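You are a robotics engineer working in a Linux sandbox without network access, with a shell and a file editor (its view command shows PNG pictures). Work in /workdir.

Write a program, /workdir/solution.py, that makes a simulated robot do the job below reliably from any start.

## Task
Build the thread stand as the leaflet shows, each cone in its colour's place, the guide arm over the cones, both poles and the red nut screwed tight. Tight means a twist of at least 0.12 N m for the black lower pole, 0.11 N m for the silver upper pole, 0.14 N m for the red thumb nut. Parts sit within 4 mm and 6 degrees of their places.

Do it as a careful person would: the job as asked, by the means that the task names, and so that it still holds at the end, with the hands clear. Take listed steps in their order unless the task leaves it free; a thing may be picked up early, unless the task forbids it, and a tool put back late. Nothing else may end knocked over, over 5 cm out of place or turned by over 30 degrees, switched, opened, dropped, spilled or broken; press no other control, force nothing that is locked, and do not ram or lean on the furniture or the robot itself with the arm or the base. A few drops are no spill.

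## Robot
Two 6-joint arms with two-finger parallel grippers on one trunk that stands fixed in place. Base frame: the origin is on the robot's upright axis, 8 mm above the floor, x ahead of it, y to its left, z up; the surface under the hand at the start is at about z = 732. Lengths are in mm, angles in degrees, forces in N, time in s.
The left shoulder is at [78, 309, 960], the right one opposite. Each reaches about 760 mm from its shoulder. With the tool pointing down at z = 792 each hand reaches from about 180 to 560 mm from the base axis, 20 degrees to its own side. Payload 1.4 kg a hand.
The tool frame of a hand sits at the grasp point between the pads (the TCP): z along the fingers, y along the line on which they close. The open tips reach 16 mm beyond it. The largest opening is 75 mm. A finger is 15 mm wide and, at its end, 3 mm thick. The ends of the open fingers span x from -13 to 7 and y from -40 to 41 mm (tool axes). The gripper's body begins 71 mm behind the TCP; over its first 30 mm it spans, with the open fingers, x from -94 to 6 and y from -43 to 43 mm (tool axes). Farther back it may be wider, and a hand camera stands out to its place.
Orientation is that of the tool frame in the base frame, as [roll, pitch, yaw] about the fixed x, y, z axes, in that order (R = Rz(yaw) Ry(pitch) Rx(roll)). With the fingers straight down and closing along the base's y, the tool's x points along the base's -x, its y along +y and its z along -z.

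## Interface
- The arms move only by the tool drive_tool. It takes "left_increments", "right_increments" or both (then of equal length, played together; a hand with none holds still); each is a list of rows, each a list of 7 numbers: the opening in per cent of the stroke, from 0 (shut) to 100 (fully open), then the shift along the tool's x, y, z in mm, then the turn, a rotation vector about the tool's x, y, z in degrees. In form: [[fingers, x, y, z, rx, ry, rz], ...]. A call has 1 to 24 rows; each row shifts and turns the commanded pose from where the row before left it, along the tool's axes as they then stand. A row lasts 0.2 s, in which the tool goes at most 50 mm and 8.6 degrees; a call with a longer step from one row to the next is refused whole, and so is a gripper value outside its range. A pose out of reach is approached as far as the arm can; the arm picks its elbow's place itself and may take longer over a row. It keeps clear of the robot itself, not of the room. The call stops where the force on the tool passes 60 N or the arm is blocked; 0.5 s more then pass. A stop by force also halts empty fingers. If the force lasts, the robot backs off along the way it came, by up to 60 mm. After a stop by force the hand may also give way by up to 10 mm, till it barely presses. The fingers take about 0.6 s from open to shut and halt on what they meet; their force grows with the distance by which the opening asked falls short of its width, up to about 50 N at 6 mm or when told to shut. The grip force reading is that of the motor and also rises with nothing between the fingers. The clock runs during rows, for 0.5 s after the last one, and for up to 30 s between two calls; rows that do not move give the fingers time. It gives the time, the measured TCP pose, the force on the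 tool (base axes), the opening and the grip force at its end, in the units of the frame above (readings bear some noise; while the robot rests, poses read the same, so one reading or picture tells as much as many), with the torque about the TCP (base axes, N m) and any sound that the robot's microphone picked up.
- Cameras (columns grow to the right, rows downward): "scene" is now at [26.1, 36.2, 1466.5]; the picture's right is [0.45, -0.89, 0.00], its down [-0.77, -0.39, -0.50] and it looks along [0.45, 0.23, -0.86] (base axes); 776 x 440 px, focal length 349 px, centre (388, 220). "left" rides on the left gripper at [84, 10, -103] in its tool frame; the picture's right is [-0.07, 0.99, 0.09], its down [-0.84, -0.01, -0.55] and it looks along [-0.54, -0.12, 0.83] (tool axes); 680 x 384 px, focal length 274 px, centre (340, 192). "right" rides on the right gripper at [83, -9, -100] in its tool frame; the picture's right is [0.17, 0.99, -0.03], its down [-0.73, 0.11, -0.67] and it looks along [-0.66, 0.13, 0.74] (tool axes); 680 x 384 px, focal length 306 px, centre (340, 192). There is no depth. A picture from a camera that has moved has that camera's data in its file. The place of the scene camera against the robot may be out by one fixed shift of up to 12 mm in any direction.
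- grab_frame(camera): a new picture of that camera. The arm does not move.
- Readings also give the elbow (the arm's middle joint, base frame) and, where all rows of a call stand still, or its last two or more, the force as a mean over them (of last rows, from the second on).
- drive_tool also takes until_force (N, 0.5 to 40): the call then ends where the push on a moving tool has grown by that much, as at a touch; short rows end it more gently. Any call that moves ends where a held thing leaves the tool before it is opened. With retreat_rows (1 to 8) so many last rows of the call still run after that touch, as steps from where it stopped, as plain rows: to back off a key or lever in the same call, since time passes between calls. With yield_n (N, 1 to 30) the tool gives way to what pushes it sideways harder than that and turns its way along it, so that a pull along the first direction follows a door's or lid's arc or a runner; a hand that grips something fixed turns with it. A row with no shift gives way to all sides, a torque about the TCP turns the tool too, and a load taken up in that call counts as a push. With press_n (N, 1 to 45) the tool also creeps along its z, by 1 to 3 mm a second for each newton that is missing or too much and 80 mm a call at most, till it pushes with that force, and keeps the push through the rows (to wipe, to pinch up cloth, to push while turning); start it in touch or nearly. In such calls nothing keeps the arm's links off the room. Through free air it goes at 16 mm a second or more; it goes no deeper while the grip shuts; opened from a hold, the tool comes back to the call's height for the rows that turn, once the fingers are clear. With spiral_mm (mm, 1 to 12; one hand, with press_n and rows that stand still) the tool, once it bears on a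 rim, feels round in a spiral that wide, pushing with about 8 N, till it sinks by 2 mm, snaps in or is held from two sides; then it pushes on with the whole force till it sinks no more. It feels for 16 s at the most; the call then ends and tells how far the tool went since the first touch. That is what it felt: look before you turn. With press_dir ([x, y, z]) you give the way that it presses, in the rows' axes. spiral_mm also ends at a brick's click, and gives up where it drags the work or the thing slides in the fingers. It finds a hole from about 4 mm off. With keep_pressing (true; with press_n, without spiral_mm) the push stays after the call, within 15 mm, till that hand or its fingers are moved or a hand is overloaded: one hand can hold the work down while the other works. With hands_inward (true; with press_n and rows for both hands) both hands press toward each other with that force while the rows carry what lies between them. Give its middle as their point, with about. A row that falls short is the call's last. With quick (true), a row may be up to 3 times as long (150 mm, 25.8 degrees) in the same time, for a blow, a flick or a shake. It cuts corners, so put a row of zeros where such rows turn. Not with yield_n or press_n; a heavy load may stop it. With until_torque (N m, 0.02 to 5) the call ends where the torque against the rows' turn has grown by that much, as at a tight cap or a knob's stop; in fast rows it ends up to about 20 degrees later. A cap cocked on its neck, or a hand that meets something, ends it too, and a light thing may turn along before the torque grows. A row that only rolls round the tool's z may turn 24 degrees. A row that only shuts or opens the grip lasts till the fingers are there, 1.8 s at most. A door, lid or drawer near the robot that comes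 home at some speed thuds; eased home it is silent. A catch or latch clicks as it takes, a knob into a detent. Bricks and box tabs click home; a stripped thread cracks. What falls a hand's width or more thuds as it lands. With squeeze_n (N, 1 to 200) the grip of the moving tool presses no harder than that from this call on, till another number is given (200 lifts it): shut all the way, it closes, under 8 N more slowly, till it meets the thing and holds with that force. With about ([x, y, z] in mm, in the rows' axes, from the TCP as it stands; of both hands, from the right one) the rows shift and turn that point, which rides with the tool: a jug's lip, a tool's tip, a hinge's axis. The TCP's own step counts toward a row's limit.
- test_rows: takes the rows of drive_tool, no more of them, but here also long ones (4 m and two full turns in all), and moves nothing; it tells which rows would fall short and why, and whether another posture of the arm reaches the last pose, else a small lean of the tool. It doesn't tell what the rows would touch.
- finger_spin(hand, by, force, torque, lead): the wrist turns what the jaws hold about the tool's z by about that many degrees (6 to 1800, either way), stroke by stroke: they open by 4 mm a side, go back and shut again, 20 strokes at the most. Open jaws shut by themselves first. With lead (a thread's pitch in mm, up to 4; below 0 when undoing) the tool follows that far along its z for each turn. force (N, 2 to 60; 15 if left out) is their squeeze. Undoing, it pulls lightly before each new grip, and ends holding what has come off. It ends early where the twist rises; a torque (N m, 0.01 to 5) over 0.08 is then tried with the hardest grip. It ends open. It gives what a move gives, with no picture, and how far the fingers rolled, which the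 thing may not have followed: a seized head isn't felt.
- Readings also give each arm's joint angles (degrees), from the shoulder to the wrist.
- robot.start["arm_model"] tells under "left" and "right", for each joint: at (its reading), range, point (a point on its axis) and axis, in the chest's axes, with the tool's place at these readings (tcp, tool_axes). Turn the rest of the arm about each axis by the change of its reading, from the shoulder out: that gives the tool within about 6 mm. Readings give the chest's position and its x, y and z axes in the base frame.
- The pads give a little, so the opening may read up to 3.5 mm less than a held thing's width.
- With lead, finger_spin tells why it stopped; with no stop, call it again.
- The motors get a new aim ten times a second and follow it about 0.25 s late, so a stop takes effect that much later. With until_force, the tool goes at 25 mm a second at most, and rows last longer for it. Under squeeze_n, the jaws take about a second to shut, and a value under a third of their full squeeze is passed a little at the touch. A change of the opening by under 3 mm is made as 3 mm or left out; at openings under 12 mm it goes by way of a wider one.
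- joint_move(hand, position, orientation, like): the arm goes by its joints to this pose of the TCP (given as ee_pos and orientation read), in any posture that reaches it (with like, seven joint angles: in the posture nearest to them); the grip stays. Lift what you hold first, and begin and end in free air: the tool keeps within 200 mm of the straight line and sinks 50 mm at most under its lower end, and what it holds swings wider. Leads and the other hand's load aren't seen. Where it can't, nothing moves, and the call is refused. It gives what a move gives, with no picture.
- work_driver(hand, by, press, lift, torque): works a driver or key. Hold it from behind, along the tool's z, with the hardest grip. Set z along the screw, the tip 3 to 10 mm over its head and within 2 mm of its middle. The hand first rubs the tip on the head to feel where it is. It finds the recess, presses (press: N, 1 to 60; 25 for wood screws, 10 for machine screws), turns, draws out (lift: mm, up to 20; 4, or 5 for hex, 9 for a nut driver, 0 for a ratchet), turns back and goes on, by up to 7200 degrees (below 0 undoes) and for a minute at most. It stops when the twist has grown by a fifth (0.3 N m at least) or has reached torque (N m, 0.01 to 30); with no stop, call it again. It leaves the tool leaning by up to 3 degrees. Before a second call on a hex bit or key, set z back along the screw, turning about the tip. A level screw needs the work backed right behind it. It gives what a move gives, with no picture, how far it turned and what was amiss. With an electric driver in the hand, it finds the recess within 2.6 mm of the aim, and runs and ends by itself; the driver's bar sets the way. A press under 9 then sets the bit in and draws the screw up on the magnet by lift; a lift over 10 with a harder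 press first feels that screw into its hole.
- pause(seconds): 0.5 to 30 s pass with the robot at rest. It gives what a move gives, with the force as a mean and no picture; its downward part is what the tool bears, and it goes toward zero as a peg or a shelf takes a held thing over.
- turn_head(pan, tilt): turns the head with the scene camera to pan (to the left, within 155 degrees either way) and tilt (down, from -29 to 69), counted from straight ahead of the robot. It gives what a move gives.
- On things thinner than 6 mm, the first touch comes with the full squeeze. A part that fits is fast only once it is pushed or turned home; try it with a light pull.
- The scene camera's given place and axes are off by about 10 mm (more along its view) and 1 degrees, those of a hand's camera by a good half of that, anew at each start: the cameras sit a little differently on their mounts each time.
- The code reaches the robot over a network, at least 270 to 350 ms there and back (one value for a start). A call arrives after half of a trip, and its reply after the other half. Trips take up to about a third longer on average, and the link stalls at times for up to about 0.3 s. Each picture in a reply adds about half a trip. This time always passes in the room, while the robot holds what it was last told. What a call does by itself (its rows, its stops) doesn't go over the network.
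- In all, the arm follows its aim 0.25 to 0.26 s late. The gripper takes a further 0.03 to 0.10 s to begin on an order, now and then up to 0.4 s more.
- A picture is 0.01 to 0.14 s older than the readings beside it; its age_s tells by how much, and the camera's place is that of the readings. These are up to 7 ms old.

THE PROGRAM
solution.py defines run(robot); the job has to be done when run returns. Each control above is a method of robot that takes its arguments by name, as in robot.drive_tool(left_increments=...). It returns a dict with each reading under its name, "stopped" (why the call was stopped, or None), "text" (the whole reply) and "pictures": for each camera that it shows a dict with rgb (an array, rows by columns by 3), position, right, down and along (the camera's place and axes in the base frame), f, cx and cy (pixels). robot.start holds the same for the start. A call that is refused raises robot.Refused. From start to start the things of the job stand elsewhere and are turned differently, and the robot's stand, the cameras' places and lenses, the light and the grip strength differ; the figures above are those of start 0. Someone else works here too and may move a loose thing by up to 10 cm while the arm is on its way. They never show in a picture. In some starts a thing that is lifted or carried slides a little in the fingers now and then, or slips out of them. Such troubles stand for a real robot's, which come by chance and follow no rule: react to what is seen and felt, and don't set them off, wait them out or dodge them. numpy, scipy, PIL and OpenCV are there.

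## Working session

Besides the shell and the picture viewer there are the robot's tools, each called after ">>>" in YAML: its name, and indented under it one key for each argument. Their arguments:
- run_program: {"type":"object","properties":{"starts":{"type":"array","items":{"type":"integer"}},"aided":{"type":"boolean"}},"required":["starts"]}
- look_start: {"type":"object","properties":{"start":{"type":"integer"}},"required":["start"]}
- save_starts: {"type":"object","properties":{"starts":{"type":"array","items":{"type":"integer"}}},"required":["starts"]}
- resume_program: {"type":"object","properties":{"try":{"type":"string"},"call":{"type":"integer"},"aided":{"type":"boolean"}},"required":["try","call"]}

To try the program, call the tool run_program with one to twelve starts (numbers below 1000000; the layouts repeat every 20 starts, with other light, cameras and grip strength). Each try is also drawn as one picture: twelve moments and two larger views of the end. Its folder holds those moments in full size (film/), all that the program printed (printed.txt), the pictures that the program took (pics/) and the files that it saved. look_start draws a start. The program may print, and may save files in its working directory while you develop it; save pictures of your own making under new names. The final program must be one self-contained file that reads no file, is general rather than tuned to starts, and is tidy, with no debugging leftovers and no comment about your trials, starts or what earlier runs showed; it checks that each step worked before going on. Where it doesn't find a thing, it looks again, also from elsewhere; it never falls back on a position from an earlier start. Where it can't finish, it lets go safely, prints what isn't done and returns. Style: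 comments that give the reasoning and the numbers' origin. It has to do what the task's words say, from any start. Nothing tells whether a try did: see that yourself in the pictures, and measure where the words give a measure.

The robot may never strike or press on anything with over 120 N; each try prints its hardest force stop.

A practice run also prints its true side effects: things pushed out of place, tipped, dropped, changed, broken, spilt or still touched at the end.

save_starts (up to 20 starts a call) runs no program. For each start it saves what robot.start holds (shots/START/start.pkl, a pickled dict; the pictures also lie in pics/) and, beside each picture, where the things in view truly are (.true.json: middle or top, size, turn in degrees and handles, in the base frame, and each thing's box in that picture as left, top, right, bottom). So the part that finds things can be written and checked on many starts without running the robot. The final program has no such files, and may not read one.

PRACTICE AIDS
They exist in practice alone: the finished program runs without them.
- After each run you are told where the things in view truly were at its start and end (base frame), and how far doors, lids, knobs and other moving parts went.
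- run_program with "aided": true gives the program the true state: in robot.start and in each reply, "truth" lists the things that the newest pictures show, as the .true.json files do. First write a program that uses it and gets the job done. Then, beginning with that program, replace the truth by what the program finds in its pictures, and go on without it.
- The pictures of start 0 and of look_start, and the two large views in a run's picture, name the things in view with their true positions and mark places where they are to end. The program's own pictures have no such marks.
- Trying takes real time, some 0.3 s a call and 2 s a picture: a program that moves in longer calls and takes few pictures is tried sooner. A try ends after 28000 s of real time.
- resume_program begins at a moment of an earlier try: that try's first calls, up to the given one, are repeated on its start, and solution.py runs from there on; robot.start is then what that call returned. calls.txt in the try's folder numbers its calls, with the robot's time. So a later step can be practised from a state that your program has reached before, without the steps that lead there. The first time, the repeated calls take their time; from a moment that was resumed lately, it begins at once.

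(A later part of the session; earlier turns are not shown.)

```bash
cd /workdir && cat src/e_find.py
```

```text
# ----------------------------------------------------------------------------
# Finding things by colour. Colours are taken against the grey table in the same
# picture, as logarithms, which cancels the light and the camera's colour cast:
# (lightness, red against green, blue against green), lowest and highest.
# ----------------------------------------------------------------------------
COLOURS = {
    "foot": ((-1.5, -0.3, 0.035), (-0.25, -0.02, 0.35)),
    "rack": ((-1.4, 0.13, -0.9), (0.1, 0.55, -0.2)),
    "guide arm": ((-9, -9, -0.9), (0.1, -0.22, -0.16)),
    "teal cone": ((-9, -9, -0.16), (0, -0.35, 0.4)),
    "orange cone": ((-9, 0.4, -9), (0.1, 1.1, -0.33)),
    "cream cone": ((-1.0, -0.05, -0.4), (0.4, 0.16, -0.07)),
    "dish": ((-9, -0.12, -0.2), (-0.8, 0.25, 0.09)),
    "lower pole": ((-9, -0.15, -0.5), (-1.1, 0.55, 0.15)),
    "nut": ((-9, 0.65, -0.4), (0, 9, 0.4)),
    "eyelet": ((-1.5, 0.17, 0.02), (0.4, 0.8, 0.45)),
}
CARRIERS = {"rack": RACK_TOP, "foot": FOOT_TOP, "guide arm": GUIDE_TOP}      # flat things that others may lie on
KIT = {"foot": 1, "rack": 1, "guide arm": 1, "teal cone": 1, "orange cone": 1, "cream cone": 1, "lower pole": 1,
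       "dish": 3, "centre": 3, "nut": 1, "eyelet": 3, "upper pole": 1, "spindle": 3}


def paint(view, bodies, grow=0):
    """The pixels that these (shape, pose, scale) cover."""
    mask, C = np.zeros(view.rgb.shape[:2], np.uint8), view.camera.pose()
    for shape, T, scale in bodies:
        for cloud in shape.clouds:
            P = apply(T, cloud * scale)
            P = P[(P - C[:3, 3]) @ C[:3, 2] > 15]
            if len(P) > 2:
                corners = cv2.convexHull(np.round(view.project(P, C) * 8).astype(np.int32))
                cv2.fillConvexPoly(mask, corners, 1, shift=3)
    return cv2.dilate(mask, np.ones((2 * grow + 1,) * 2, np.uint8)) > 0


def bodies_of(things):
    return [(t.shape, t.pose(), t.scale()) for t in things]


def within_reach(world, P, inset=-10):
    """Whether a point lies over the table and within an arm's length (760) of a shoulder."""
    return (np.hypot(P[0] - 60, abs(P[1]) - 300) < 780
            and cv2.pointPolygonTest(world.table_top, (float(P[0]), float(P[1])), True) > inset)


def sample(image, uv):
    return cv2.remap(image, np.asarray(uv, np.float32), None, cv2.INTER_LINEAR, borderMode=cv2.BORDER_REPLICATE)


def tones(world, view):
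    """The picture as (lightness, red, blue) against the bare table."""
    if view.tones is None:
        logs = np.log(view.smooth + 4)
        raw = np.dstack([logs.mean(2), logs[..., 0] - logs[..., 1], logs[..., 2] - logs[..., 1]])
        grid = np.dstack(np.meshgrid(np.arange(0, view.size[0], 4), np.arange(0, view.size[1], 4)))
        P, some = view.on_plane(grid, world.table_z()), raw[::4, ::4]
        grey = (np.abs(some[..., 1:]).max(2) < 0.25) & (some[..., 0] > np.percentile(some[..., 0], 95) - 0.6)
        bare = grey & (np.abs(P[..., 0] - 480) < 220) & (np.abs(P[..., 1] - 150) < 480)
        bare &= ~paint(view, bodies_of(world.things))[::4, ::4]
        view.tones = raw - np.median(some[bare if bare.sum() > 100 else grey if grey.any() else ...], axis=0)
    return view.tones


def table_mask(world, view):
    return cv2.inRange(tones(world, view), (-0.4, -0.07, -0.07), (0.25, 0.07, 0.07))


def find_table(world, view):
    """Widen the table's outline by the largest patch of its grey in this picture."""
    mask = cv2.morphologyEx(table_mask(world, view), cv2.MORPH_OPEN, np.ones((7, 7), np.uint8))
    mask[paint(view, world.robot_bodies(), 12)] = 0
    patches, _ = cv2.findContours(mask, cv2.RETR_EXTERNAL, cv2.CHAIN_APPROX_SIMPLE)
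    corners = view.on_plane(max(patches, key=cv2.contourArea), world.table_z())[..., :2].astype(np.float32)
    world.table_top = cv2.convexHull(corners if world.table_top is None else np.vstack([corners, world.table_top]))


def centre_contrast(world, view, tops):
    """How clearly a centre's top shows at each of these points: a light disc (r = 15)
    with a dark hole (r = 4), lighter than most of what is around it."""
    tone = tones(world, view)
    hole, top, around = (sample(tone, view.project(tops[:, None] + ring(r, 0, 12))) for r in (0.8, 9.5, 19.5))
    top_light = np.percentile(top[..., 0], 20, axis=1)
    neutral = np.abs(np.median(top[..., 1:], axis=1)).max(1) < 0.12
    return neutral * np.min([top_light + 0.25, top_light - hole[..., 0].mean(1),
                             np.percentile(top[..., 0] - around[..., 0], 25, axis=1)], axis=0)


def colour_mask(world, view, kind):
    tone = tones(world, view)
    if kind in COLOURS:
        return cv2.inRange(tone, *COLOURS[kind]) > 0
    # White and steel have the table's hue, so they are told by their lightness against what is around.
    light = np.clip(tone[..., 0] * 100 + 180, 0, 255).astype(np.uint8)
    around = cv2.medianBlur(np.maximum(light, 150)[::3, ::3], 31)
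    against = light - cv2.resize(around, tuple(view.size.tolist())).astype(float)
    if kind == "centre":
        return (against > 9) & (np.abs(tone[..., 1:]).max(2) < 0.09)
    return (np.abs(against) > 12) & (np.abs(tone[..., 1:]).max(2) < 0.4)


def has_colour(world, view, thing):
    """Whether the picture has the thing's colour where the thing is believed to show."""
    if thing.kind == "centre" and thing.parent is world.table and tilt_of(thing.pose()) < 5:
        return centre_contrast(world, view, thing.point(ring(2, thing.shape.high[2], 6))).max() > 0.02
    P = thing.point(thing.shape.cloud[::len(thing.shape.cloud) // 300 + 1])
    uv = view.project(P)
    seen = view.inside(uv) & world.visible(P, view.camera.pose()[:3, 3], world.blockers(), thing)
    pixels = tuple(np.round(uv[seen, ::-1]).astype(int).T)
    if not seen.any():
        return True
    if thing.kind in COLOURS:
        return colour_mask(world, view, thing.kind)[pixels].mean() > (0.5 if thing.kind == "lower pole" else 0.3)
    return thing.match > 0.25 and colour_mask(world, view, "lower pole")[pixels].mean() < 0.5


def resting_pose(kind, R, scale):
    """The pose of a part that is turned by R and rests with its middle over the origin."""
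    shape = SHAPES[kind]
    return pose(R, -scale * (level(R @ shape.middle) + Z * (shape.cloud @ R[2]).min()))


def resting_turns(kind, fallen):
    """The ways a part can be turned as it rests on a level face."""
    if kind in CARRIERS:
        turns = [turn(Z * yaw) for yaw in range(0, 360, 6)]
    else:
        turns = [np.eye(3)]
        if fallen:
            turns += [turn(X * 180)] * (kind in ("eyelet", "nut", "centre"))
            turns += [turn(Z * yaw) @ turn(X * tilt) for tilt in FALLEN_TILTS.get(kind, ()) for yaw in range(0, 360, 15)]
    return turns


# How far a fallen part's axis is from upright, by its profile; an eyelet also rests on stem and rim.
FALLEN_TILTS = {"eyelet": (54, 90), "spindle": (90,), "lower pole": (90,), "upper pole": (90,), "centre": (100,),
                "nut": (90,), **{cone: (94,) for cone in CONES}}


def resting_place(world, view, kind, uv, height):
    """The point under a thing whose middle, height above its support, shows at uv."""
    for carrier in world.things if kind not in CARRIERS else ():
        if carrier.kind in CARRIERS and carrier.parent is world.table:
            top = CARRIERS[carrier.kind] * carrier.scale()
            P = view.on_plane(uv, world.table_z() + top + height) - Z * height
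            if carrier.shape.distance(apply(inv(carrier.pose()), [P - Z]) / carrier.scale())[0] < 1:
                return P
    return view.on_plane(uv, world.table_z() + height) - Z * height


def best_overlap(world, view, kind, mask, unknown, blob, turns):
    """The resting poses, moved to where their silhouettes cover a blob best: (overlap, pose)."""
    shape, scale, results = SHAPES[kind], world.belief.x[world.size][0], []
    left, top, width, height = blob
    middle = np.array([left + (width - 1) / 2, top + (height - 1) / 2])
    for rest in (resting_pose(kind, R, scale) for R in turns):
        lift = apply(rest, shape.middle * scale)[2]
        drawn = paint(view, [(shape, shifted(rest, resting_place(world, view, kind, middle, lift)), scale)])
        x, y, w, h = cv2.boundingRect(drawn.astype(np.uint8))
        if not w:
            continue
        # The silhouette with a border of three pixels, slid over the blob.
        inner = np.pad(drawn[y:y + h, x:x + w], 3).astype(np.float32)
        border = cv2.dilate(inner, np.ones((7, 7), np.uint8)) - inner
        slide = np.abs([width - w, height - h]) // 2 + np.array([w, h]) // 4 + 2
        size, at = tuple((2 * slide + [w + 6, h + 6]).tolist()), (x + (w - 1) / 2, y + (h - 1) / 2)
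        coloured, hidden = cv2.getRectSubPix(mask, size, at), cv2.getRectSubPix(unknown, size, at)
        covered, spilt, covered_up = (cv2.matchTemplate(a, b, cv2.TM_CCORR)
                                      for a, b in ((coloured, inner), (coloured, border), (hidden, inner)))
        overlap = covered / (inner.sum() - 0.8 * covered_up + spilt)
        _, best, _, where = cv2.minMaxLoc(overlap)
        results.append((best, shifted(rest, resting_place(world, view, kind, middle + where - slide, lift))))
    return sorted(results, key=lambda result: -result[0])


def overlaps_others(world, thing):
    P = thing.point(thing.shape.cloud[::3])
    return any(t is not thing and t.kind not in CARRIERS
               and t.shape.distance(apply(inv(t.pose()), P) / t.scale()).min() < -5 for t in world.things)


def guess_by_colour(world, view, kind, unknown, fallen):
    """Poses whose silhouettes cover patches of the kind's colour, the best first."""
    shape, eye = SHAPES[kind], view.camera.pose()[:3, 3]
    mask = colour_mask(world, view, kind) & ~unknown
    joined = cv2.morphologyEx(mask.astype(np.uint8), cv2.MORPH_CLOSE, np.ones((3, 3), np.uint8))
    _, _, stats, middles = cv2.connectedComponentsWithStats(joined)
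    mask, unknown, guesses = mask.astype(np.float32), unknown.astype(np.float32), []
    for (*blob, area), middle in zip(stats[1:], middles[1:]):
        if area < 4:
            continue
        P = view.on_plane(middle, world.table_z() + shape.middle[2])
        across = 2 * shape.radius * view.f / norm(P - eye)
        if within_reach(world, P) and area > 0.02 * across ** 2 and 0.25 * across < max(blob[2:]) < 4 * across:
            guesses += best_overlap(world, view, kind, mask, unknown, blob, resting_turns(kind, fallen))[:1]
    return [T for overlap, T in sorted(guesses, key=lambda guess: -guess[0])
            if overlap > (0.4 if kind in COLOURS else 0.2)]


def guess_centres(world, view, unknown):
    """Poses of upright centres, from dark dots that a light disc surrounds."""
    light = cv2.GaussianBlur(tones(world, view)[..., 0], (0, 0), 0.8)
    dots = (light == cv2.erode(light, np.ones((5, 5)))) & (light < cv2.blur(light, (15, 15)) + 0.02) & ~unknown
    height = SHAPES["centre"].high[2]
    tops = view.on_plane(np.argwhere(dots)[:30000, ::-1], world.table_z() + height)
    contrast = centre_contrast(world, view, tops) if len(tops) else []
    return [pose(p=tops[i] - Z * height) for i in np.argsort(contrast)[::-1]
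            if contrast[i] > 0.05 and within_reach(world, tops[i])]


def try_pose(world, view, kind, T, spread, ignore=None):
    """Add a thing to the world if the picture shows it about at T."""
    def plausible(t):
        return has_colour(world, view, t) and not overlaps_others(world, t) and not any(
            k == kind and norm(t.point(t.shape.middle) - place) < 15 for k, place in world.phantoms)

    thing = world.add(kind, world.table, inv(world.table.pose()) @ T, spread)
    if world.fit(view, [thing], world.blockers(), plausible, ignore):
        return thing
    world.forget(thing)
    return None


def find_one(world, view, kind, fallen=False):
    """Look in a picture for one more thing of a kind; add it to the world if it is there."""
    others = [t for t in world.things if t.kind not in CARRIERS or kind in CARRIERS or kind not in COLOURS
              or t.kind == "rack" and kind in CONES]
    unknown = paint(view, bodies_of(others) + world.robot_bodies(), 1)
    if kind == "centre" and not fallen:
        guesses = guess_centres(world, view, unknown)
    else:
        guesses = guess_by_colour(world, view, kind, unknown, fallen)
    for T in guesses[:5]:
        # The rack's board is square, so its holes and block have to tell its front.
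        spins = (0, 90, 180, 270) if kind == "rack" else (0,)
        spin = min(spins, key=lambda spin: abs(wrap(heading(T[:3, 1]) + spin)))
        free_spin = 4.0 * (kind in CARRIERS) + 12.0 * (5 < tilt_of(T) < 175)
        spread = lying(2 + 0.004 * norm(T[:3, 3] - view.camera.pose()[:3, 3]), free_spin)
        thing = try_pose(world, view, kind, T @ pose(turn(Z * spin)), spread)
        if thing:
            return thing
    return None


def find_leaflet(world, view):
    """Slide the leaflet's pattern of ink and paper over the table behind the foot."""
    ink = on_leaflet([(-130, 232), (-150, 238), (-170, 240), (-185, 240), (135, 60), (150, 65), (172, 65), (185, 60),
                      (145, 35), (175, 35), (-55, 218), (40, 222), (70, 217), (150, 224), (180, 217), (-165, 128),
                      (-140, 122), (-70, 126), (-40, 120)])
    paper = on_leaflet([(u, v) for u in (-195, -95, 10, 95, 205) for v in (272, 95)]
                       + [(60, 308), (120, 308), (190, 308), (-160, 205), (160, 18), (100, 45), (-110, 45),
                          (10, 45), (105, 150), (205, 150), (10, 150)])
    light = cv2.GaussianBlur(tones(world, view)[..., 0], (0, 0), 1.2)
    foot, C, guesses = world.one("foot").pose()[:3, 3], view.camera.pose(), []
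    places = foot + np.array(list(itertools.product(range(40, 400, 7), range(-350, 550, 7), [0])))
    for yaw, size in itertools.product(range(-122, -57, 4), np.arange(0.76, 1.07, 0.05)):
        R = turn(Z * yaw)
        dark, bright = (sample(light, view.project(places[:, None] + P @ R.T * size, C)) for P in (ink, paper))
        contrast = bright.mean(1) - 2 * bright.std(1) - np.maximum(dark, -0.9).mean(1)
        guesses.append((contrast.max(), size, pose(R, level(places[contrast.argmax()]))))
    for _, size, T in sorted(guesses, key=lambda guess: -guess[0])[:3]:
        world.belief.reset(world.leaflet_size, size, [0.025])
        leaflet = world.add("leaflet", world.table, T, lying(8, 3, 2, 0.5))
        if world.fit(view, [leaflet], world.blockers(), lambda t: t.match > 0.75):
            break
        world.forget(leaflet)


def read_colour_order(world, view):
    """The cones from left to right, from step 6 and from the picture of the finished stand.
    None unless one order fits clearly best."""
    leaflet, tone = world.one("leaflet"), tones(world, view)
    printed = {"teal cone": (-0.7, 0.0), "orange cone": (0.6, -0.5), "cream cone": (0.05, -0.2)}
    misfits = dict.fromkeys(itertools.permutations(CONES), 0.0)
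    for spots in ([(-77.5, 164), (-53.5, 160), (-30.5, 156)], [(34.5, 46), (54.5, 42.5), (72, 39)]):
        P = leaflet.point(on_leaflet(spots))
        uv = np.round(view.project(P)).astype(int)
        if (view.inside(uv) & world.visible(P, view.camera.pose()[:3, 3], world.blockers(), leaflet)).all():
            for order in misfits:
                misfits[order] += np.sum((tone[uv[:, 1], uv[:, 0], 1:] - [printed[cone] for cone in order]) ** 2)
    first, second = sorted(misfits, key=misfits.get)[:2]
    return first if misfits[second] - misfits[first] > 0.2 else None


def find_on_rack(world, view, kind):
    """The poles mirror the rack, so there they show by their edges rather than their colour.
    They stand behind its block, one on either side."""
    rack = world.one("rack")
    others = paint(view, bodies_of([t for t in world.things if t is not rack]), 1)
    for side in (-1, 1) if rack else ():
        pole = try_pose(world, view, kind, pose(p=rack.point([43 * side, 63, RACK_TOP])), lying(11), others)
        if pole:
            return pole
    return None


def find_missing(world, view):
    """Add whatever of the kit isn't known yet and shows in this picture."""
    for kind, count in KIT.items():
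        while kind != "spindle" and len(world.all(kind)) < count:
            thing = (find_on_rack if "pole" in kind else find_one)(world, view, kind)
            if thing is None:
                break
            if kind == "rack":
                for place in RACK_SPINDLES:
                    world.add("spindle", thing, pose(p=place), lying(0.2, tilt=0.4))
        if kind == "foot" and world.one("foot") and not world.one("leaflet") and view.camera.parent is world.head:
            find_leaflet(world, view)


def refit(world, view, thing):
    """Try whether the picture agrees clearly better if the thing has moved a little."""
    before, match, support = world.belief.P.copy(), thing.match, thing.support

    def better(t):
        # Between the fingers it is too dark to go by colour.
        return t.support > support + 0.15 and (isinstance(t.parent, Arm) or t.match > 0.7 and has_colour(world, view, t))

    thing.loosen(thing.leeway())
    if world.fit(view, [thing], world.blockers(), better):
        return True
    world.belief.P, thing.match, thing.support = before, match, support
    return False


def relocate(world, view, carrier):
    """Look all over a picture for the foot or the rack; what stands on it goes along."""
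    family = [t for t in world.things if t.root() is carrier]
    world.things = [t for t in world.things if t not in family]
    twin = find_one(world, view, carrier.kind)
    if twin:
        carrier.put(world.table, twin.relative(), lying(2, 1))
        world.forget(twin)
    world.things = family + world.things


def in_plain_view(view, thing):
    """Whether most of a thing shows, and from above. At a grazing angle, things merge with those behind."""
    return thing.shown > 0.5 and unit(view.camera.pose()[:3, 3] - thing.point(thing.shape.middle))[2] > 0.33


def keep_up(world, view):
    """Track the known things in a picture. One that doesn't match is looked for close by. A loose
    one is forgotten if its colour has gone too: someone has moved it, or it never was there."""
    found = world.track(view)
    for thing in list(world.things):
        if thing.match is None or thing.shown < 0.3:
            continue
        if isinstance(thing.parent, Arm):
            if (found or thing.parent is view.camera.parent) and thing.support < 0.85 and refit(world, view, thing):
                found.append(thing)
        elif found and thing not in found and (thing.parent is not world.table or in_plain_view(view, thing)):
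            if refit(world, view, thing):
                found.append(thing)
            elif thing.kind in ("foot", "rack"):
                relocate(world, view, thing)
            elif thing.parent is world.table and not has_colour(world, view, thing):
                world.missed[thing.kind] = bodies_of([thing])[0]
                world.forget(thing)
    return found
```

```bash
cd /workdir && cat src/f_motion.py src/g_look.py
```

```text
# ----------------------------------------------------------------------------
# Moving without touching anything.
# ----------------------------------------------------------------------------
class Trouble(Exception):
    """A step didn't work; the caller looks again and retries it."""


class NoWay(Trouble):
    """An arm has no free way to a pose; nothing has moved."""


class Room:
    """All that one arm has to keep clear of, as points, frozen at this moment."""

    def __init__(self, world, hand, without=(), close_work=False, reserved=()):
        """For close work the other arm is taken to be out of the way, and the fingers, which then move
        slowly and under the camera, need a third of the clearance. reserved: more bodies to avoid."""
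        self.world, self.hand, self.arm, self.close_work = world, hand, world.arms[hand], close_work
        things = [t for t in world.things if t not in without and t.root().parent is not self.arm]
        # A thing that is missed may still be where it was, until it is found again.
        missed = [body for kind, body in world.missed.items() if len(world.all(kind)) < KIT[kind] and not close_work]
        bodies = [*bodies_of(things), *missed, *reserved, *world.robot_bodies([] if close_work else [OTHER[hand]])]
        self.points = np.vstack([apply(T, shape.cloud * scale) for shape, T, scale in bodies])
        self.squares, self.floor = (self.points ** 2).sum(1), world.table_z() + world.unseen_height
        held = world.held(hand)
        self.load = [] if held is None or held in without else [(held.shape, held.relative(), held.scale())]

    def clearance(self, bodies, enough=60.0):
        """The least distance of some bodies from the room, or enough if it is more."""
        for shape, T, scale in bodies:
            middle = apply(T, shape.middle * scale)
            enough = min(enough, (shape.cloud @ T[2, :3]).min() * scale + T[2, 3] - self.floor)
            reach = shape.radius * scale + max(enough, 0)
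            P = self.points[self.squares - self.points @ (2 * middle) < reach ** 2 - middle @ middle]
            P = apply(inv(T), P) / scale
            P = P[((P > shape.low - max(enough, 0)) & (P < shape.high + max(enough, 0))).all(1)]
            if len(P):
                enough = min(enough, shape.distance(P).min() * scale)
        return enough

    def around(self, q, gap=None, enough=60.0):
        """The clearance of the arm and its load at these joint angles."""
        bodies = self.world.arm_bodies(self.hand, q, gap)[:-1]
        tool = bodies[2][1]
        if self.close_work:
            enough, bodies = 3 * self.clearance(bodies[:2], enough / 3), bodies[2:]
        return self.clearance(bodies + [(shape, tool @ T, scale) for shape, T, scale in self.load], enough)

    def along(self, poses, gap=None, enough=60.0):
        """The least clearance on straight lines through some tool poses; -99 if out of reach."""
        for A, B in zip(poses, poses[1:]):
            for share in np.linspace(0, 1, int(max(apart(A, B)) / 12) + 2):
                q = self.arm.solve(between(A, B, share))
                if joint_room(q) < 0:
                    return -99.0
                enough = self.around(q, gap, enough)
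                if enough < 0:
                    return enough
        return enough

    def route(self, start, goal, margin):
        """Joint angles to pass on the way, found by growing a tree from both ends, or None.
        The margin that is asked grows from what there is at the ends."""
        ends = [(self.arm.pose(q)[:3, 3], min(0.7 * c, c - 1.5)) for q in (start, goal) for c in [self.around(q)]]
        random, trees = np.random.default_rng(0), [[[start]], [[goal]]]

        def spare(q):
            at = self.arm.pose(q)[:3, 3]
            return self.around(q) - min(margin, *(least + 0.007 * margin * norm(at - end) for end, least in ends))

        def passable(a, b):
            length, done = np.abs(b - a) @ LEVERS, 0.0
            while done < length:
                more = spare(a + (b - a) * done / length)
                if more < 0:
                    return False
                done += more + 10
            return True

        def anywhere(wild):
            """Between the ends, with the shoulder leaning back, which lifts the hand and draws it in."""
            via = start + (goal - start) * np.clip(random.uniform(-0.3, 1.3), 0, 1)
            return via + wild * random.uniform(0.2, 1) * random.normal([0, -25, 0, 0, 0, 0], [20, 15, 20, 20, 15, 15])

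        def onward(tree):
            """A short way on from a branch, mostly upward; that gets out of narrow places."""
            T = self.arm.pose(tree[random.integers(len(tree))][-1])
            return self.arm.solve(shifted(turned(T, Z * random.normal(0, 15), T[:3, 3]), random.normal(Z * 45, 40)))

        path = [start, goal] if passable(start, goal) else None
        for attempt in range(400):
            if path:
                break
            via = onward(trees[attempt % 2]) if attempt > 30 and attempt % 3 else anywhere(min(1, 0.3 + attempt / 60))
            if joint_room(via) < 0 or spare(via) < 0:
                continue
            links = []
            for tree in trees:
                near = sorted(tree, key=lambda branch: np.abs(branch[-1] - via) @ LEVERS)[:3]
                link = next((branch for branch in near if passable(branch[-1], via)), None)
                if link:
                    tree.append(link + [via])
                    links.append(link)
            if len(links) == 2:
                path = links[0] + [via] + links[1][::-1]
        for i in range(len(path or ()) - 2, 0, -1):
            if passable(path[i - 1], path[i + 1]):
                del path[i]
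        return path


LEVERS = np.array([700, 700, 500, 270, 200, 120]) * RAD     # mm that a degree of each joint moves the hand at most
SIGHT = unit([-0.35, 0, 0.94])      # in tool axes: where a hand's camera sees past the fingers
PARKED = {hand: pose(tool_turn(60 * side, 20), (200, 560 * side, 1030)) for hand, side in zip(HANDS, (1, -1))}


class Rig:
    """The robot's controls, with every reply and picture passed on to the world."""

    def __init__(self, robot):
        self.robot, self.reply, self.world = robot, robot.start, World(robot.start)
        self.arms = self.world.arms
        self.opening = {hand: arm.gap for hand, arm in self.arms.items()}       # as last asked, in mm
        self.aims, self.holds = {}, {}

    def call(self, control, **arguments):
        try:
            self.reply = getattr(self.robot, control)(**arguments)
        except self.robot.Refused as refusal:
            raise Trouble("%s was refused: %s" % (control, refusal))
        for hand, arm in self.arms.items():
            arm.moved_to(read_pose(self.reply, hand))
            arm.gap = self.reply[hand + "_finger_gap"]
        return self.reply["stopped"]

    def picture(self, camera):
        return self.world.view(camera, self.robot.grab_frame(camera=camera)["pictures"][camera])

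    def look(self, camera):
        view = self.picture(camera)
        view.found = keep_up(self.world, view)
        if view.found:
            find_missing(self.world, view)
        return view

    def rows(self, hand, angles):
        """The rows that lead through a series of joint readings."""
        poses, opening = [link_frames(hand, q)[6] for q in angles], min(100.0, 100 * self.opening[hand] / STROKE)
        steps = [inv(A) @ B for A, B in zip(poses, poses[1:])]
        return np.round([[opening, *step[:3, 3], *turn_of(step[:3, :3])] for step in steps], 3).tolist()

    def play(self, hand, rows, **options):
        for first in range(0, len(rows), 24):
            if self.call("drive_tool", **{hand + "_increments": rows[first:first + 24]}, **options):
                break
        return self.reply["stopped"]

    def go(self, hand, T):
        """Take the tool to a pose by a free way. A narrow one is taken at half the speed, so as not to cut corners."""
        arm = self.arms[hand]
        goal = arm.solve(T)
        if joint_room(goal) < -2:
            raise NoWay("out of the %s arm's reach" % hand)
        room = Room(self.world, hand)
        for pace in (1.0, 0.5):
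            path = room.route(arm.q, goal, 22 * pace)
            if path:
                break
        else:
            raise NoWay("no free way for the %s arm" % hand)
        angles = [self.aims.pop(hand, arm.q), arm.q]
        for a, b in zip(path, path[1:]):
            fine = [link_frames(hand, q)[6] for q in np.linspace(a, b, 9)]
            steps = 8 / pace * max(np.max(np.divide(apart(A, B), (40, 8))) for A, B in zip(fine, fine[1:]))
            angles += list(np.linspace(a, b, int(steps) + 2)[1:])
        if self.play(hand, self.rows(hand, angles)):
            raise Trouble("the %s arm was stopped: %s" % (hand, self.reply["stopped"]))

    def line(self, hand, *goals, step=12.0, touching=False, **options):
        """Take the tool straight through some poses, step mm in a row. Returns why it was stopped, if it was.
        The soft arm presses with about 1.3 N for each mm that its aim lies beyond what it touches, so with
        touching that aim is remembered, and the next move begins by taking it back."""
        arm = self.arms[hand]
        angles = [self.aims.get(hand, arm.solve(arm.pose()))]
        for A, B in zip((arm.pose(angles[0]), *goals), goals):
            count = int(np.max(np.divide(apart(A, B), (step, min(1.5 * step, 7.5))))) + 1
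            angles += [arm.solve(between(A, B, share)) for share in np.linspace(0, 1, count + 1)[1:]]
        if min(map(joint_room, angles[1:])) < min(-3, joint_room(arm.q) - 1):
            raise Trouble("out of the %s arm's reach" % hand)
        if self.aims.pop(hand, None) is not None or touching:
            arm.strain()
        if not self.play(hand, self.rows(hand, angles), **options) and touching:
            self.aims[hand] = angles[-1]
        return self.reply["stopped"]

    def relax(self, hand):
        """Stop pressing, or the hand would spring forward as it lets go."""
        if hand in self.aims:
            self.line(hand, self.arms[hand].pose())

    def settle(self, hand, T, within=0.7, height=1.2):
        """Friction leaves the tool about a millimetre off its command, and a joint that breaks
        free overshoots, so add a part of what is missing until it is close, sideways and in height."""
        for _ in range(8):
            now = self.arms[hand].pose()
            if norm((T[:3, 3] - now[:3, 3]) / (within, within, height)) < 1 and apart(now, T)[1] < 1:
                break
            self.line(hand, between(now, T, 0.7))

    def fingers(self, hand, opening, **options):
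        self.opening[hand] = opening
        self.play(hand, [[min(100.0, 100 * opening / STROKE), 0, 0, 0, 0, 0, 0]], **options)
        return self.arms[hand].gap

    def park(self, hand):
        if apart(self.arms[hand].pose(), PARKED[hand])[0] > 60:
            self.go(hand, PARKED[hand])

    def viewpoint(self, hand, point, yaw, pitch, distance):
        """The tool pose from which the hand's camera has a point well in its picture."""
        R = tool_turn(yaw, pitch)
        return pose(R, point - R @ (self.world.cameras[hand].relative()[:3, 3] + distance * SIGHT))


# ----------------------------------------------------------------------------
# Looking around.
# ----------------------------------------------------------------------------
def watch(rig, hand, point, cost, reserved=()):
    """Bring a hand's camera to where it sees a point. cost(yaw, pitch, distance) ranks the
    viewpoints. Returns whether one could be reached."""
    world, arm = rig.world, rig.arms[hand]
    room, blockers = Room(world, hand, reserved=reserved), world.blockers([OTHER[hand]])
    options = itertools.product(heading(point - arm.root) + np.arange(-90, 91, 15), range(-30, 61, 15),
                                (170, 210, 260, 320, 390, 470))
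    routes = 0
    for option in sorted(options, key=lambda option: cost(*option)):
        T = rig.viewpoint(hand, point, *option)
        q, eye = arm.solve(T), (T @ world.cameras[hand].relative())[:3, 3]
        if joint_room(q) > 4 and q[2] > 42 and world.visible(point[None], eye, blockers)[0] and room.around(q) > 28:
            try:
                rig.go(hand, T)
                return True
            except NoWay:
                routes += 1
                if routes == 3:
                    break
    return False


def near(yaw, pitch, distance):
    """A cost for watch: how far a viewpoint is from this one."""
    return lambda y, p, d: abs(wrap(y - yaw)) + abs(p - pitch) + abs(d - distance) / 4


def look_at(rig, hand, thing, side, distance=230):
    """Whether a thing shows in a close picture, taken so many degrees aside of the arm's direction."""
    P = thing.point(thing.shape.cloud)
    top = level(P.mean(0)) + Z * (P[:, 2].max() + 3)
    wish = near(heading(top - ROOTS[hand]) + side, 15, distance)
    return watch(rig, hand, top, wish) and thing in rig.look(hand).found


def confirm(rig, hand, thing):
    """Look at a thing from other sides until it shows."""
    return any(thing in rig.world.things and look_at(rig, hand, thing, side) for side in (35, -35, 0))


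def overlook(rig, pan=15):
    """A picture from the head, with all that it shows taken in."""
    if norm(np.subtract(rig.reply["head pan, tilt"], (pan, 57))) > 2:
        rig.call("turn_head", pan=pan, tilt=57)
    view = rig.picture("scene")
    if rig.world.unseen_height:
        find_table(rig.world, view)
    view.found = keep_up(rig.world, view)
    find_missing(rig.world, view)
    return view


def search_views(rig):
    """Pictures of the whole table: from the head, then from each hand over its own side."""
    for hand in HANDS:
        rig.park(hand)
    for pan in (15, 40, -15):
        yield overlook(rig, pan)
    for hand, rows in (("left", (50, 300, 550)), ("right", (50, -200))):
        for y, x in itertools.product(rows, (350, 580)):
            point = np.array([x, y, rig.world.table_z() + 110])
            if watch(rig, hand, point, near(heading(point - ROOTS[hand]), -15, 260)):
                yield rig.look(hand)
        rig.park(hand)


def look_for(rig, kind, count):
    """Search until so many things of a kind are known, standing or fallen. Returns whether they are."""
    world, views = rig.world, search_views(rig)
    while len(world.all(kind)) < count:
        view = next(views, None)
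        if view is None:
            return False
        if view.found and len(world.all(kind)) < count:
            find_one(world, view, kind, fallen=True)
    return True


def calibrate(rig, hand):
    """Show the arm's camera the known things from varied postures; that tells the arm's errors."""
    world, root = rig.world, ROOTS[hand]
    foot = world.one("foot").pose()[:3, 3]
    own = [t.pose()[:3, 3] for t in world.things if t.kind in (CONES if hand == "left" else ("rack", "guide arm"))]
    own = np.mean(own or [foot], axis=0)
    matched = 0
    for share, yaw, pitch, distance in ((0.5, 0, -15, 280), (0.5, 30, 0, 280), (1, 0, 0, 210), (1, -30, -15, 210),
                                        (0, -45, 0, 210), (0, 0, 15, 210), (0, 45, 0, 210)):
        point = foot + share * (own - foot)
        if watch(rig, hand, point + Z * 110, near(heading(point - root) + yaw, pitch, distance)):
            view = rig.picture(hand)
            if rig.opening[hand] > 30 and world.fit_fingers(view, hand):
                rig.fingers(hand, 25)
                view = rig.picture(hand)
                world.fit_fingers(view, hand)
            matched += len(keep_up(world, view)) > 1
            if matched > 2:
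                find_missing(world, view)
    rig.fingers(hand, STROKE)
    rig.park(hand)
    if matched < 4:
        raise Trouble("the %s camera's pictures don't agree with the head's" % hand)


def survey(rig):
    """Find the kit, learn the arms' errors and read the leaflet. Returns the cones from left to right."""
    world = rig.world
    view = world.view("scene", rig.robot.start["pictures"]["scene"])
    find_table(world, view)
    if find_one(world, view, "foot"):
        find_leaflet(world, view)       # it stands tall enough to be in an arm's way
    for hand in HANDS:
        rig.opening[hand] = STROKE
        rig.park(hand)
    for pan in (10, 35, -12):
        overlook(rig, pan)
    if not world.one("foot") or not world.one("leaflet"):
        raise Trouble("the foot or the leaflet doesn't show")
    for hand in HANDS:
        calibrate(rig, hand)
    world.unseen_height = 0.0
    orders = [read_colour_order(world, overlook(rig))]
    for hand, side in itertools.product(HANDS, (0, 30, -30)):
        if orders[-1] and orders.count(orders[-1]) > 1:
            break
        point = world.one("leaflet").point(on_leaflet([(0, 100)])[0] - 5 * Y)
        if watch(rig, hand, point, near(heading(point - ROOTS[hand]) + side, 30, 320)):
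            view = rig.look(hand)
            world.fit(view, [world.one("leaflet")], world.blockers())
            orders.append(read_colour_order(world, view))
    else:
        raise Trouble("the cones' colours can't be read from the leaflet")
    for kind, count in KIT.items():
        look_for(rig, kind, count)
    return orders[-1]
```

```bash
cd /workdir && cat src/h_plan.py src/j_main.py
```

```text
# ----------------------------------------------------------------------------
# Choosing grips. The stand is too far and too high for fingers that point straight
# down, so they lean forward. They always close level, across the part's axis.
# ----------------------------------------------------------------------------
class Grip:
    """How a kind of part is held. places: where on its axis the pads may take it, and how far
    behind their tips (low parts get the very tips); lift: what frees it from where it stands."""

    def __init__(self, places, width, squeeze, lift=30.0):
        self.places, self.width, self.squeeze, self.lift = places, width, squeeze, lift
        self.gap = min(STROKE, width + 18)


GRIPS = {
    "lower pole": Grip([(95, 11), (65, 11)], 16.5, 45), "upper pole": Grip([(70, 11), (45, 11)], 15.0, 45),
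    "spindle": Grip([(60, 11), (85, 11)], 7.4, 50, lift=55), "dish": Grip([(9, 0)], 20.2, 40),
    "centre": Grip([(12, 0), (20, 0), (20, 7)], 35.0, 30), "guide arm": Grip([(9.5, 0)], 20.6, 50),
    "nut": Grip([(8, 0), (13, 3.5)], 28.5, 26), "eyelet": Grip([(9.5, 0), (12.5, 3.5)], 13.8, 25),
    **{cone: Grip([(76, 9)], 46.0, 25) for cone in CONES},
}
YAWS = np.array(sorted(range(-100, 101, 10), key=abs))      # from the arm's own direction
PITCHES = sorted({*range(-180, 180, 6), 45, 51, 56})    # finer where the arm reaches farthest
BEST_PITCH = 36     # leaves the wrist mid-range over the stand and the camera a good view


def tool_at(point, yaw, pitch, bite, floor=0.0):
    """The tool pose that has a point between the pads, bite behind the tips, which stay off the floor.
    At the very tips it is the lower corner of a leaning pad that holds."""
    R = tool_turn(yaw, pitch)
    T = pose(R, point - R @ (0 if bite else pitch / 12, 0, 15 - bite))
    return shifted(T, Z * max(0.0, floor + 1.5 - apply(T, TIP_CORNERS)[:, 2].min()))


class Hold(NamedTuple):
    """A hand's place on a part; pitch counts from the part's axis, side from the guide arm's bar."""
    hand: str
    height: float
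    bite: float
    pitch: float
    side: float = None

    def tool(self, thing, T, yaw, lean=0.0):
        """The tool pose with the part at T, its axis leaning by lean toward the hand's heading yaw."""
        floor = (thing.shape.cloud @ T[2, :3]).min() * thing.scale() + T[2, 3]
        point = apply(T, (thing.axis + Z * self.height) * thing.scale())
        return tool_at(point, yaw, wrap(self.pitch - lean), self.bite, floor)


class Seat:
    """Where a part goes: its axis meets the point `at` of the thing `on`, and from there it sinks
    by depth, the last mm of that (thread) by being screwed."""

    def __init__(self, kind, on, at, depth, thread=0.0):
        self.kind, self.on, self.at = kind, on, at
        self.depth, self.free = depth * on.scale(), (depth - thread) * on.scale()
        self.friction = [0.08]      # N m that the arm reads while the part turns freely

    def entry(self):
        return self.on.point(self.at)

    def pose(self, thing, sunk):
        """The pose of the part when it has sunk so far; it heads as the foot does."""
        R = self.on.root().pose()[:3, :3]
        return pose(R, self.entry() - Z * sunk - R @ thing.axis * thing.scale())


def backed_off(T):
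    """Where the hand waits before it takes a part and after it has let go."""
    return shifted(T, Z * 12 - 45 * T[:3, 2])


def access_cost(room, T, gap, lift, limit=np.inf):
    """How awkward it is to reach a tool pose from behind and to go straight up from it; inf if it can't be
    done or is above limit. A stretched arm strays, so a straight elbow counts."""
    arm, poses = room.arm, [backed_off(T), T, shifted(T, Z * lift)]
    cost = abs(wrap(yaw_of(T) - heading(T[:3, 3] - arm.root))) / 4
    q = arm.solve(T) if cost < limit else None
    if joint_room(q) < 0:
        return np.inf
    least = min(joint_room(q), *(joint_room(arm.solve(P)) for P in poses[::2]))
    cost += 1.2 * max(0, 15 - least) + 0.6 * max(0, 60 - q[2])
    clear = room.around(q, gap, 20) if least >= 0 and cost < limit else 0
    if clear > 3.5 and cost + 3 * (20 - clear) < limit:
        clear = room.along(poses, gap, clear)
    return cost + 3 * (20 - clear) if clear > 3.5 else np.inf


def fits_hand(thing, T, tool):
    """Whether the part at T stays clear of the palm and the camera."""
    P = apply(T, thing.shape.cloud * thing.scale())
    return all(shape.distance(apply(inv(B), P)).min() > 5 for shape, B, _ in hand_bodies(tool, 0)[2:])


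def on_its_side(T):
    return 15 < tilt_of(T) < 165


def stances(T, root):
    """(yaw, lean): the headings from which level jaws can take a part at T, and how far it leans that way."""
    if on_its_side(T):
        return [(heading(T[:3, 2]), tilt_of(T)), (heading(T[:3, 2]) + 180, -tilt_of(T))]
    spin = heading(T[:3, 0])
    return [(spin + np.round(heading(T[:3, 3] - root) - spin, -1) + yaw, 180.0 * (T[2, 2] < 0)) for yaw in YAWS]


class Stop:
    """A pose in which a part rests, with (cost, yaw, lean) for each Hold that a hand can have on it there."""

    def __init__(self, world, thing, T, lift, only=None):
        self.pose, self.ways, grip = T, {}, GRIPS[thing.kind]
        for hand in (hand for hand in HANDS if norm(level(T[:3, 3] - ROOTS[hand])) < 820):
            room = Room(world, hand, [thing], close_work=True)
            for (yaw, lean), place, pitch in itertools.product(stances(T, ROOTS[hand]), grip.places, PITCHES):
                side = round(yaw - heading(T[:3, 0])) % 360 if thing.kind == "guide arm" else None
                hold = Hold(hand, *place, pitch, side)
                if -45 < wrap(pitch - lean) < 85 and (hold.bite or not lean) and (only is None or hold in only):
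                    extra = 4 * grip.places.index(place) + abs(pitch - BEST_PITCH) / 4 * (not lean)
                    tool, limit = hold.tool(thing, T, yaw, lean), self.ways.get(hold, [np.inf])[0] - extra
                    cost = access_cost(room, tool, grip.gap, lift, limit)
                    if cost < limit and fits_hand(thing, T, tool):
                        self.ways[hold] = cost + extra, yaw, lean


class Carry(NamedTuple):
    cost: float
    hold: Hold
    source: Stop
    target: Stop


def easiest_carry(source, target):
    costs = {hold: way[0] + target.ways[hold][0] for hold, way in source.ways.items() if hold in target.ways}
    hold = min(costs, key=costs.get, default=None)
    return Carry(costs.get(hold, np.inf), hold, source, target)


def free_spots(world, thing):
    """Roomy places on the table: between the arms, and close in front of each, where its wrist turns farthest."""
    taken = np.vstack([t.point(t.shape.cloud[::4]) for t in world.things if t is not thing])
    spots = np.array([(x, y, world.table_z()) for x in range(250, 600, 20) for y in range(-400, 620, 20)
                      if within_reach(world, (x, y), 35 + thing.shape.radius)])
    room = np.array([norm(level(taken - spot), axis=1).min() for spot in spots]) - thing.shape.radius
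    best = {np.argmax(np.minimum(room, 70) - 0.35 * norm(level(spots - (*wish, 0)), axis=1) - 999 * (room < 15))
            for wish in ((380, 0), (300, 0), (470, 0), (320, 300), (320, -300))}
    return [spots[i] for i in best if room[i] >= 15]


def table_stops(world, thing, fallen, only=None):
    """Stops on the bare table. A fallen part is turned upright by way of lying with its top away from the arm."""
    stops = []
    for spot in free_spots(world, thing):
        away = heading(spot - ROOTS["left" if spot[1] > 0 else "right"])
        turns = [turn(Z * (away + spin)) for spin in ((0, -90, 90, 180) if thing.kind == "guide arm" else (0,))]
        turns *= thing.kind != "spindle"
        if (fallen or not turns) and thing.kind in FALLEN_TILTS:
            turns += [turn(Z * (away + spin)) @ turn(Y * FALLEN_TILTS[thing.kind][-1]) for spin in (0, 180)]
            turns += [turn(X * 180)] * int(tilt_of(thing.pose()) > 165)
        for R in turns:
            stops.append(Stop(world, thing, shifted(resting_pose(thing.kind, R, thing.scale()), spot), 30, only))
    return stops


def plan_carry(world, thing, goal, detours=True):
    """The first Carry on the easiest way to a goal Stop, with the cost of the whole way (inf if there is none).
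    Where no one hold suits both ends, the part is set down on the table and taken anew."""
    source = Stop(world, thing, thing.pose(), GRIPS[thing.kind].lift)
    direct = easiest_carry(source, goal)
    least = sum(min((way[0] for way in stop.ways.values()), default=np.inf) for stop in (source, goal))
    detour = 90 if "pole" in thing.kind else 40     # a pole left standing by itself may topple
    if not detours or direct.cost <= least + detour:
        return direct
    stops = table_stops(world, thing, tilt_of(thing.pose()) > 15)
    best = {stop: easiest_carry(stop, goal) for stop in [source, *stops]}
    for _, a, b in itertools.product(range(3), best, stops):
        first = easiest_carry(a, b)
        if first.cost + detour + best[b].cost < best[a].cost:
            best[a] = first._replace(cost=first.cost + detour + best[b].cost)
    return best[source]


def plan_strokes(world, thing):
    """(Hold, first yaw, last yaw) of the widest clockwise stroke on a part that is screwed."""
    grip, T, best = GRIPS[thing.kind], thing.pose(), (-np.inf, None)
    for hand in HANDS:
        room = Room(world, hand, [thing], close_work=True)
        for pitch, place in itertools.product(range(0, 85, 6), grip.places):
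            hold, run = Hold(hand, *place, pitch), []
            for yaw in heading(T[:3, 3] - room.arm.root) + np.arange(-60, 61, 10):
                tool = hold.tool(thing, shifted(T, -Z * 4), yaw)      # it sinks as it is screwed
                q = room.arm.solve(tool)
                free = (joint_room(q) > 5 and room.around(q, grip.gap, 12) > 10
                        and fits_hand(thing, T, tool) and joint_room(room.arm.solve(backed_off(tool))) > 0)
                run = run + [(yaw, q[2])] if free else []
                merit = len(run) - abs(pitch - BEST_PITCH) / 20 - max(0, 60 - min([60] + [e for _, e in run])) / 10
                if len(run) > 2 and merit > best[0]:
                    best = merit, (hold, run[-1][0], run[0][0])
    return best[1]


# ----------------------------------------------------------------------------
# The job.
# ----------------------------------------------------------------------------
def clear_hands(rig):
    """Get both arms free of the work, put down what they still hold, and park them."""
    world = rig.world
    for hand in sorted(HANDS, key=lambda hand: world.held(hand) is not None):
        arm = rig.arms[hand]
        with suppress(Trouble):
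            check_hold(rig, hand)
        rig.relax(hand)
        thing = world.held(hand)
        if thing is None and rig.opening[hand] == 0:
            rig.fingers(hand, min(STROKE, arm.gap + 15))
        room, T = Room(world, hand), arm.pose()
        if room.around(arm.q) < 10:
            ways = [shifted(T, Z * up) for up in (30, 60, 110)] + [backed_off(T)] * (thing is None)
            with suppress(Trouble):
                rig.line(hand, max(ways, key=lambda way: room.along([between(T, way, 0.8), way], enough=20)), step=8)
        if thing:
            stops = table_stops(world, thing, False, [rig.holds[hand]])
            for stop in sorted((stop for stop in stops if stop.ways), key=lambda stop: min(stop.ways.values())):
                with suppress(NoWay):
                    set_down(rig, hand, stop)
                    break
        with suppress(NoWay):
            rig.park(hand)


def persist(rig, step, *arguments, tries=8):
    """Do a step; after trouble, get clear, look again and repeat it."""
    for left in reversed(range(tries)):
        try:
            return step(rig, *arguments)
        except Trouble as trouble:
            if not left:
                raise
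            print("Trying again:", trouble)
            with suppress(Trouble):
                clear_hands(rig)
            overlook(rig)


def unload(rig, guide):
    """Move what lies on the guide arm to the table."""
    world = rig.world
    for thing in [t for t in world.things if t.parent is world.table and t.kind in GRIPS and t is not guide]:
        if guide.shape.distance(apply(inv(guide.pose()), thing.point(thing.shape.cloud))).min() < 2:
            source = Stop(world, thing, thing.pose(), 30)
            carry = min((easiest_carry(source, stop) for stop in table_stops(world, thing, tilt_of(thing.pose()) > 15)),
                        key=lambda carry: carry.cost)
            if carry.hold is None:
                raise Trouble("the %s on the guide arm is out of reach" % thing.kind)
            take(rig, thing, carry)
            set_down(rig, carry.hold.hand, carry.target)


def fit_part(rig, seat):
    """Bring a loose part of the right kind to a seat. Returns it."""
    world, kind = rig.world, seat.kind
    overlook(rig)
    for _ in range(6):
        if not look_for(rig, kind, 1 + sum(t.built for t in world.all(kind))):
            raise Trouble("no loose %s can be found" % kind)
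        loose = [t for t in world.all(kind) if not t.built]
        if kind == "guide arm":
            unload(rig, loose[0])
        goal = Stop(world, loose[0], seat.pose(loose[0], seat.free), seat.free + 18)
        hand = next((hand for hand in HANDS if world.held(hand) in loose), None)
        if hand is None:
            loose.sort(key=lambda thing: plan_carry(world, thing, goal, False).cost if len(loose) > 1 else 0)
            plans = ((thing, plan_carry(world, thing, goal)) for thing in loose)
            thing, carry = next(((thing, carry) for thing, carry in plans if carry.cost < np.inf), (None, None))
            if carry is None:
                raise Trouble("no hand can bring a %s to its seat" % kind)
            debug(kind, thing.pose()[:3, 3], "%.0f" % carry.cost, carry.hold, carry.target is goal or carry.target.pose[:3, 2:].T)
            hand = carry.hold.hand
            take(rig, thing, carry)
            if carry.target is not goal:
                set_down(rig, hand, carry.target)
                continue
        if rig.holds[hand] not in goal.ways:
            raise Trouble("the seat of the %s is out of reach" % kind)
        thing = world.held(hand)
        leave(rig, hand, seat, insert(rig, hand, seat, goal.ways[rig.holds[hand]][1]))
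        return thing
    raise Trouble("the %s doesn't get to its seat" % kind)


def fit_row(rig, seats):
    """Fill three seats, the farthest first, so that no hand has to reach over a finished one."""
    far = sorted(seats, key=lambda seat: -min(norm(seat.entry() - root) for root in ROOTS.values()))
    parts = {seat: persist(rig, fit_part, seat) for seat in far}
    return [parts[seat] for seat in seats]


def on_spindles(kinds, spindles, rest):
    """Seats on the spindles for parts that come to rest so high over the foot's underside."""
    return [Seat(kind, spindle, Z * SPINDLE_LENGTH, SPINDLE_LENGTH + SPINDLE_REST - rest)
            for kind, spindle in zip(kinds, spindles)]


STEPS = ("finding the kit", "the lower pole", "the spindles", "the dishes", "the centres", "the cones",
         "the upper pole", "the guide arm", "the nut", "the eyelets")


def build(rig):
    """The leaflet's steps in its order; yields after each of STEPS."""
    cones = survey(rig)
    foot = rig.world.one("foot")
    yield
    seat = Seat("lower pole", foot, (*FOOT_STUD, STUD_TOP), *THREADS["lower pole"])
    lower = persist(rig, fit_part, seat)
    persist(rig, screw, lower, seat, tries=3)
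    yield
    spindles = fit_row(rig, [Seat("spindle", foot, (*at, FOOT_TOP), FOOT_TOP - SPINDLE_REST) for at in FOOT_HOLES])
    yield
    for kinds, rest in ((["dish"] * 3, FOOT_TOP), (["centre"] * 3, CENTRE_REST), (cones, CONE_REST)):
        fit_row(rig, on_spindles(kinds, spindles, rest))
        yield
    seat = Seat("upper pole", lower, Z * LOWER_TOP, *THREADS["upper pole"])
    upper = persist(rig, fit_part, seat)
    persist(rig, screw, upper, seat, tries=3)
    yield
    guide = persist(rig, fit_part, Seat("guide arm", upper, Z * UPPER_TOP, UPPER_TOP - UPPER_SHOULDER))
    yield
    seat = Seat("nut", upper, Z * UPPER_TOP, *THREADS["nut"])
    nut = persist(rig, fit_part, seat)
    persist(rig, screw, nut, seat, 1.5, tries=3)
    persist(rig, square, guide, tries=3)
    persist(rig, screw, nut, seat, tries=3)
    yield
    fit_row(rig, [Seat("eyelet", guide, (*at, GUIDE_TOP), EYELET_STEM) for at in GUIDE_HOLES])
    # A push at the bar's end can ease the threads below it. A twist of the nut passes through all three.
    persist(rig, screw, nut, seat, tries=3)
    yield


def run(robot):
    rig, done = Rig(robot), 0
    try:
        for _ in build(rig):
            done += 1
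        print("The thread stand is built.")
    except Trouble as trouble:
        print("Stopped because %s. Not done: %s." % (trouble, ", ".join(STEPS[done:])))
    with suppress(Trouble):
        clear_hands(rig)
```

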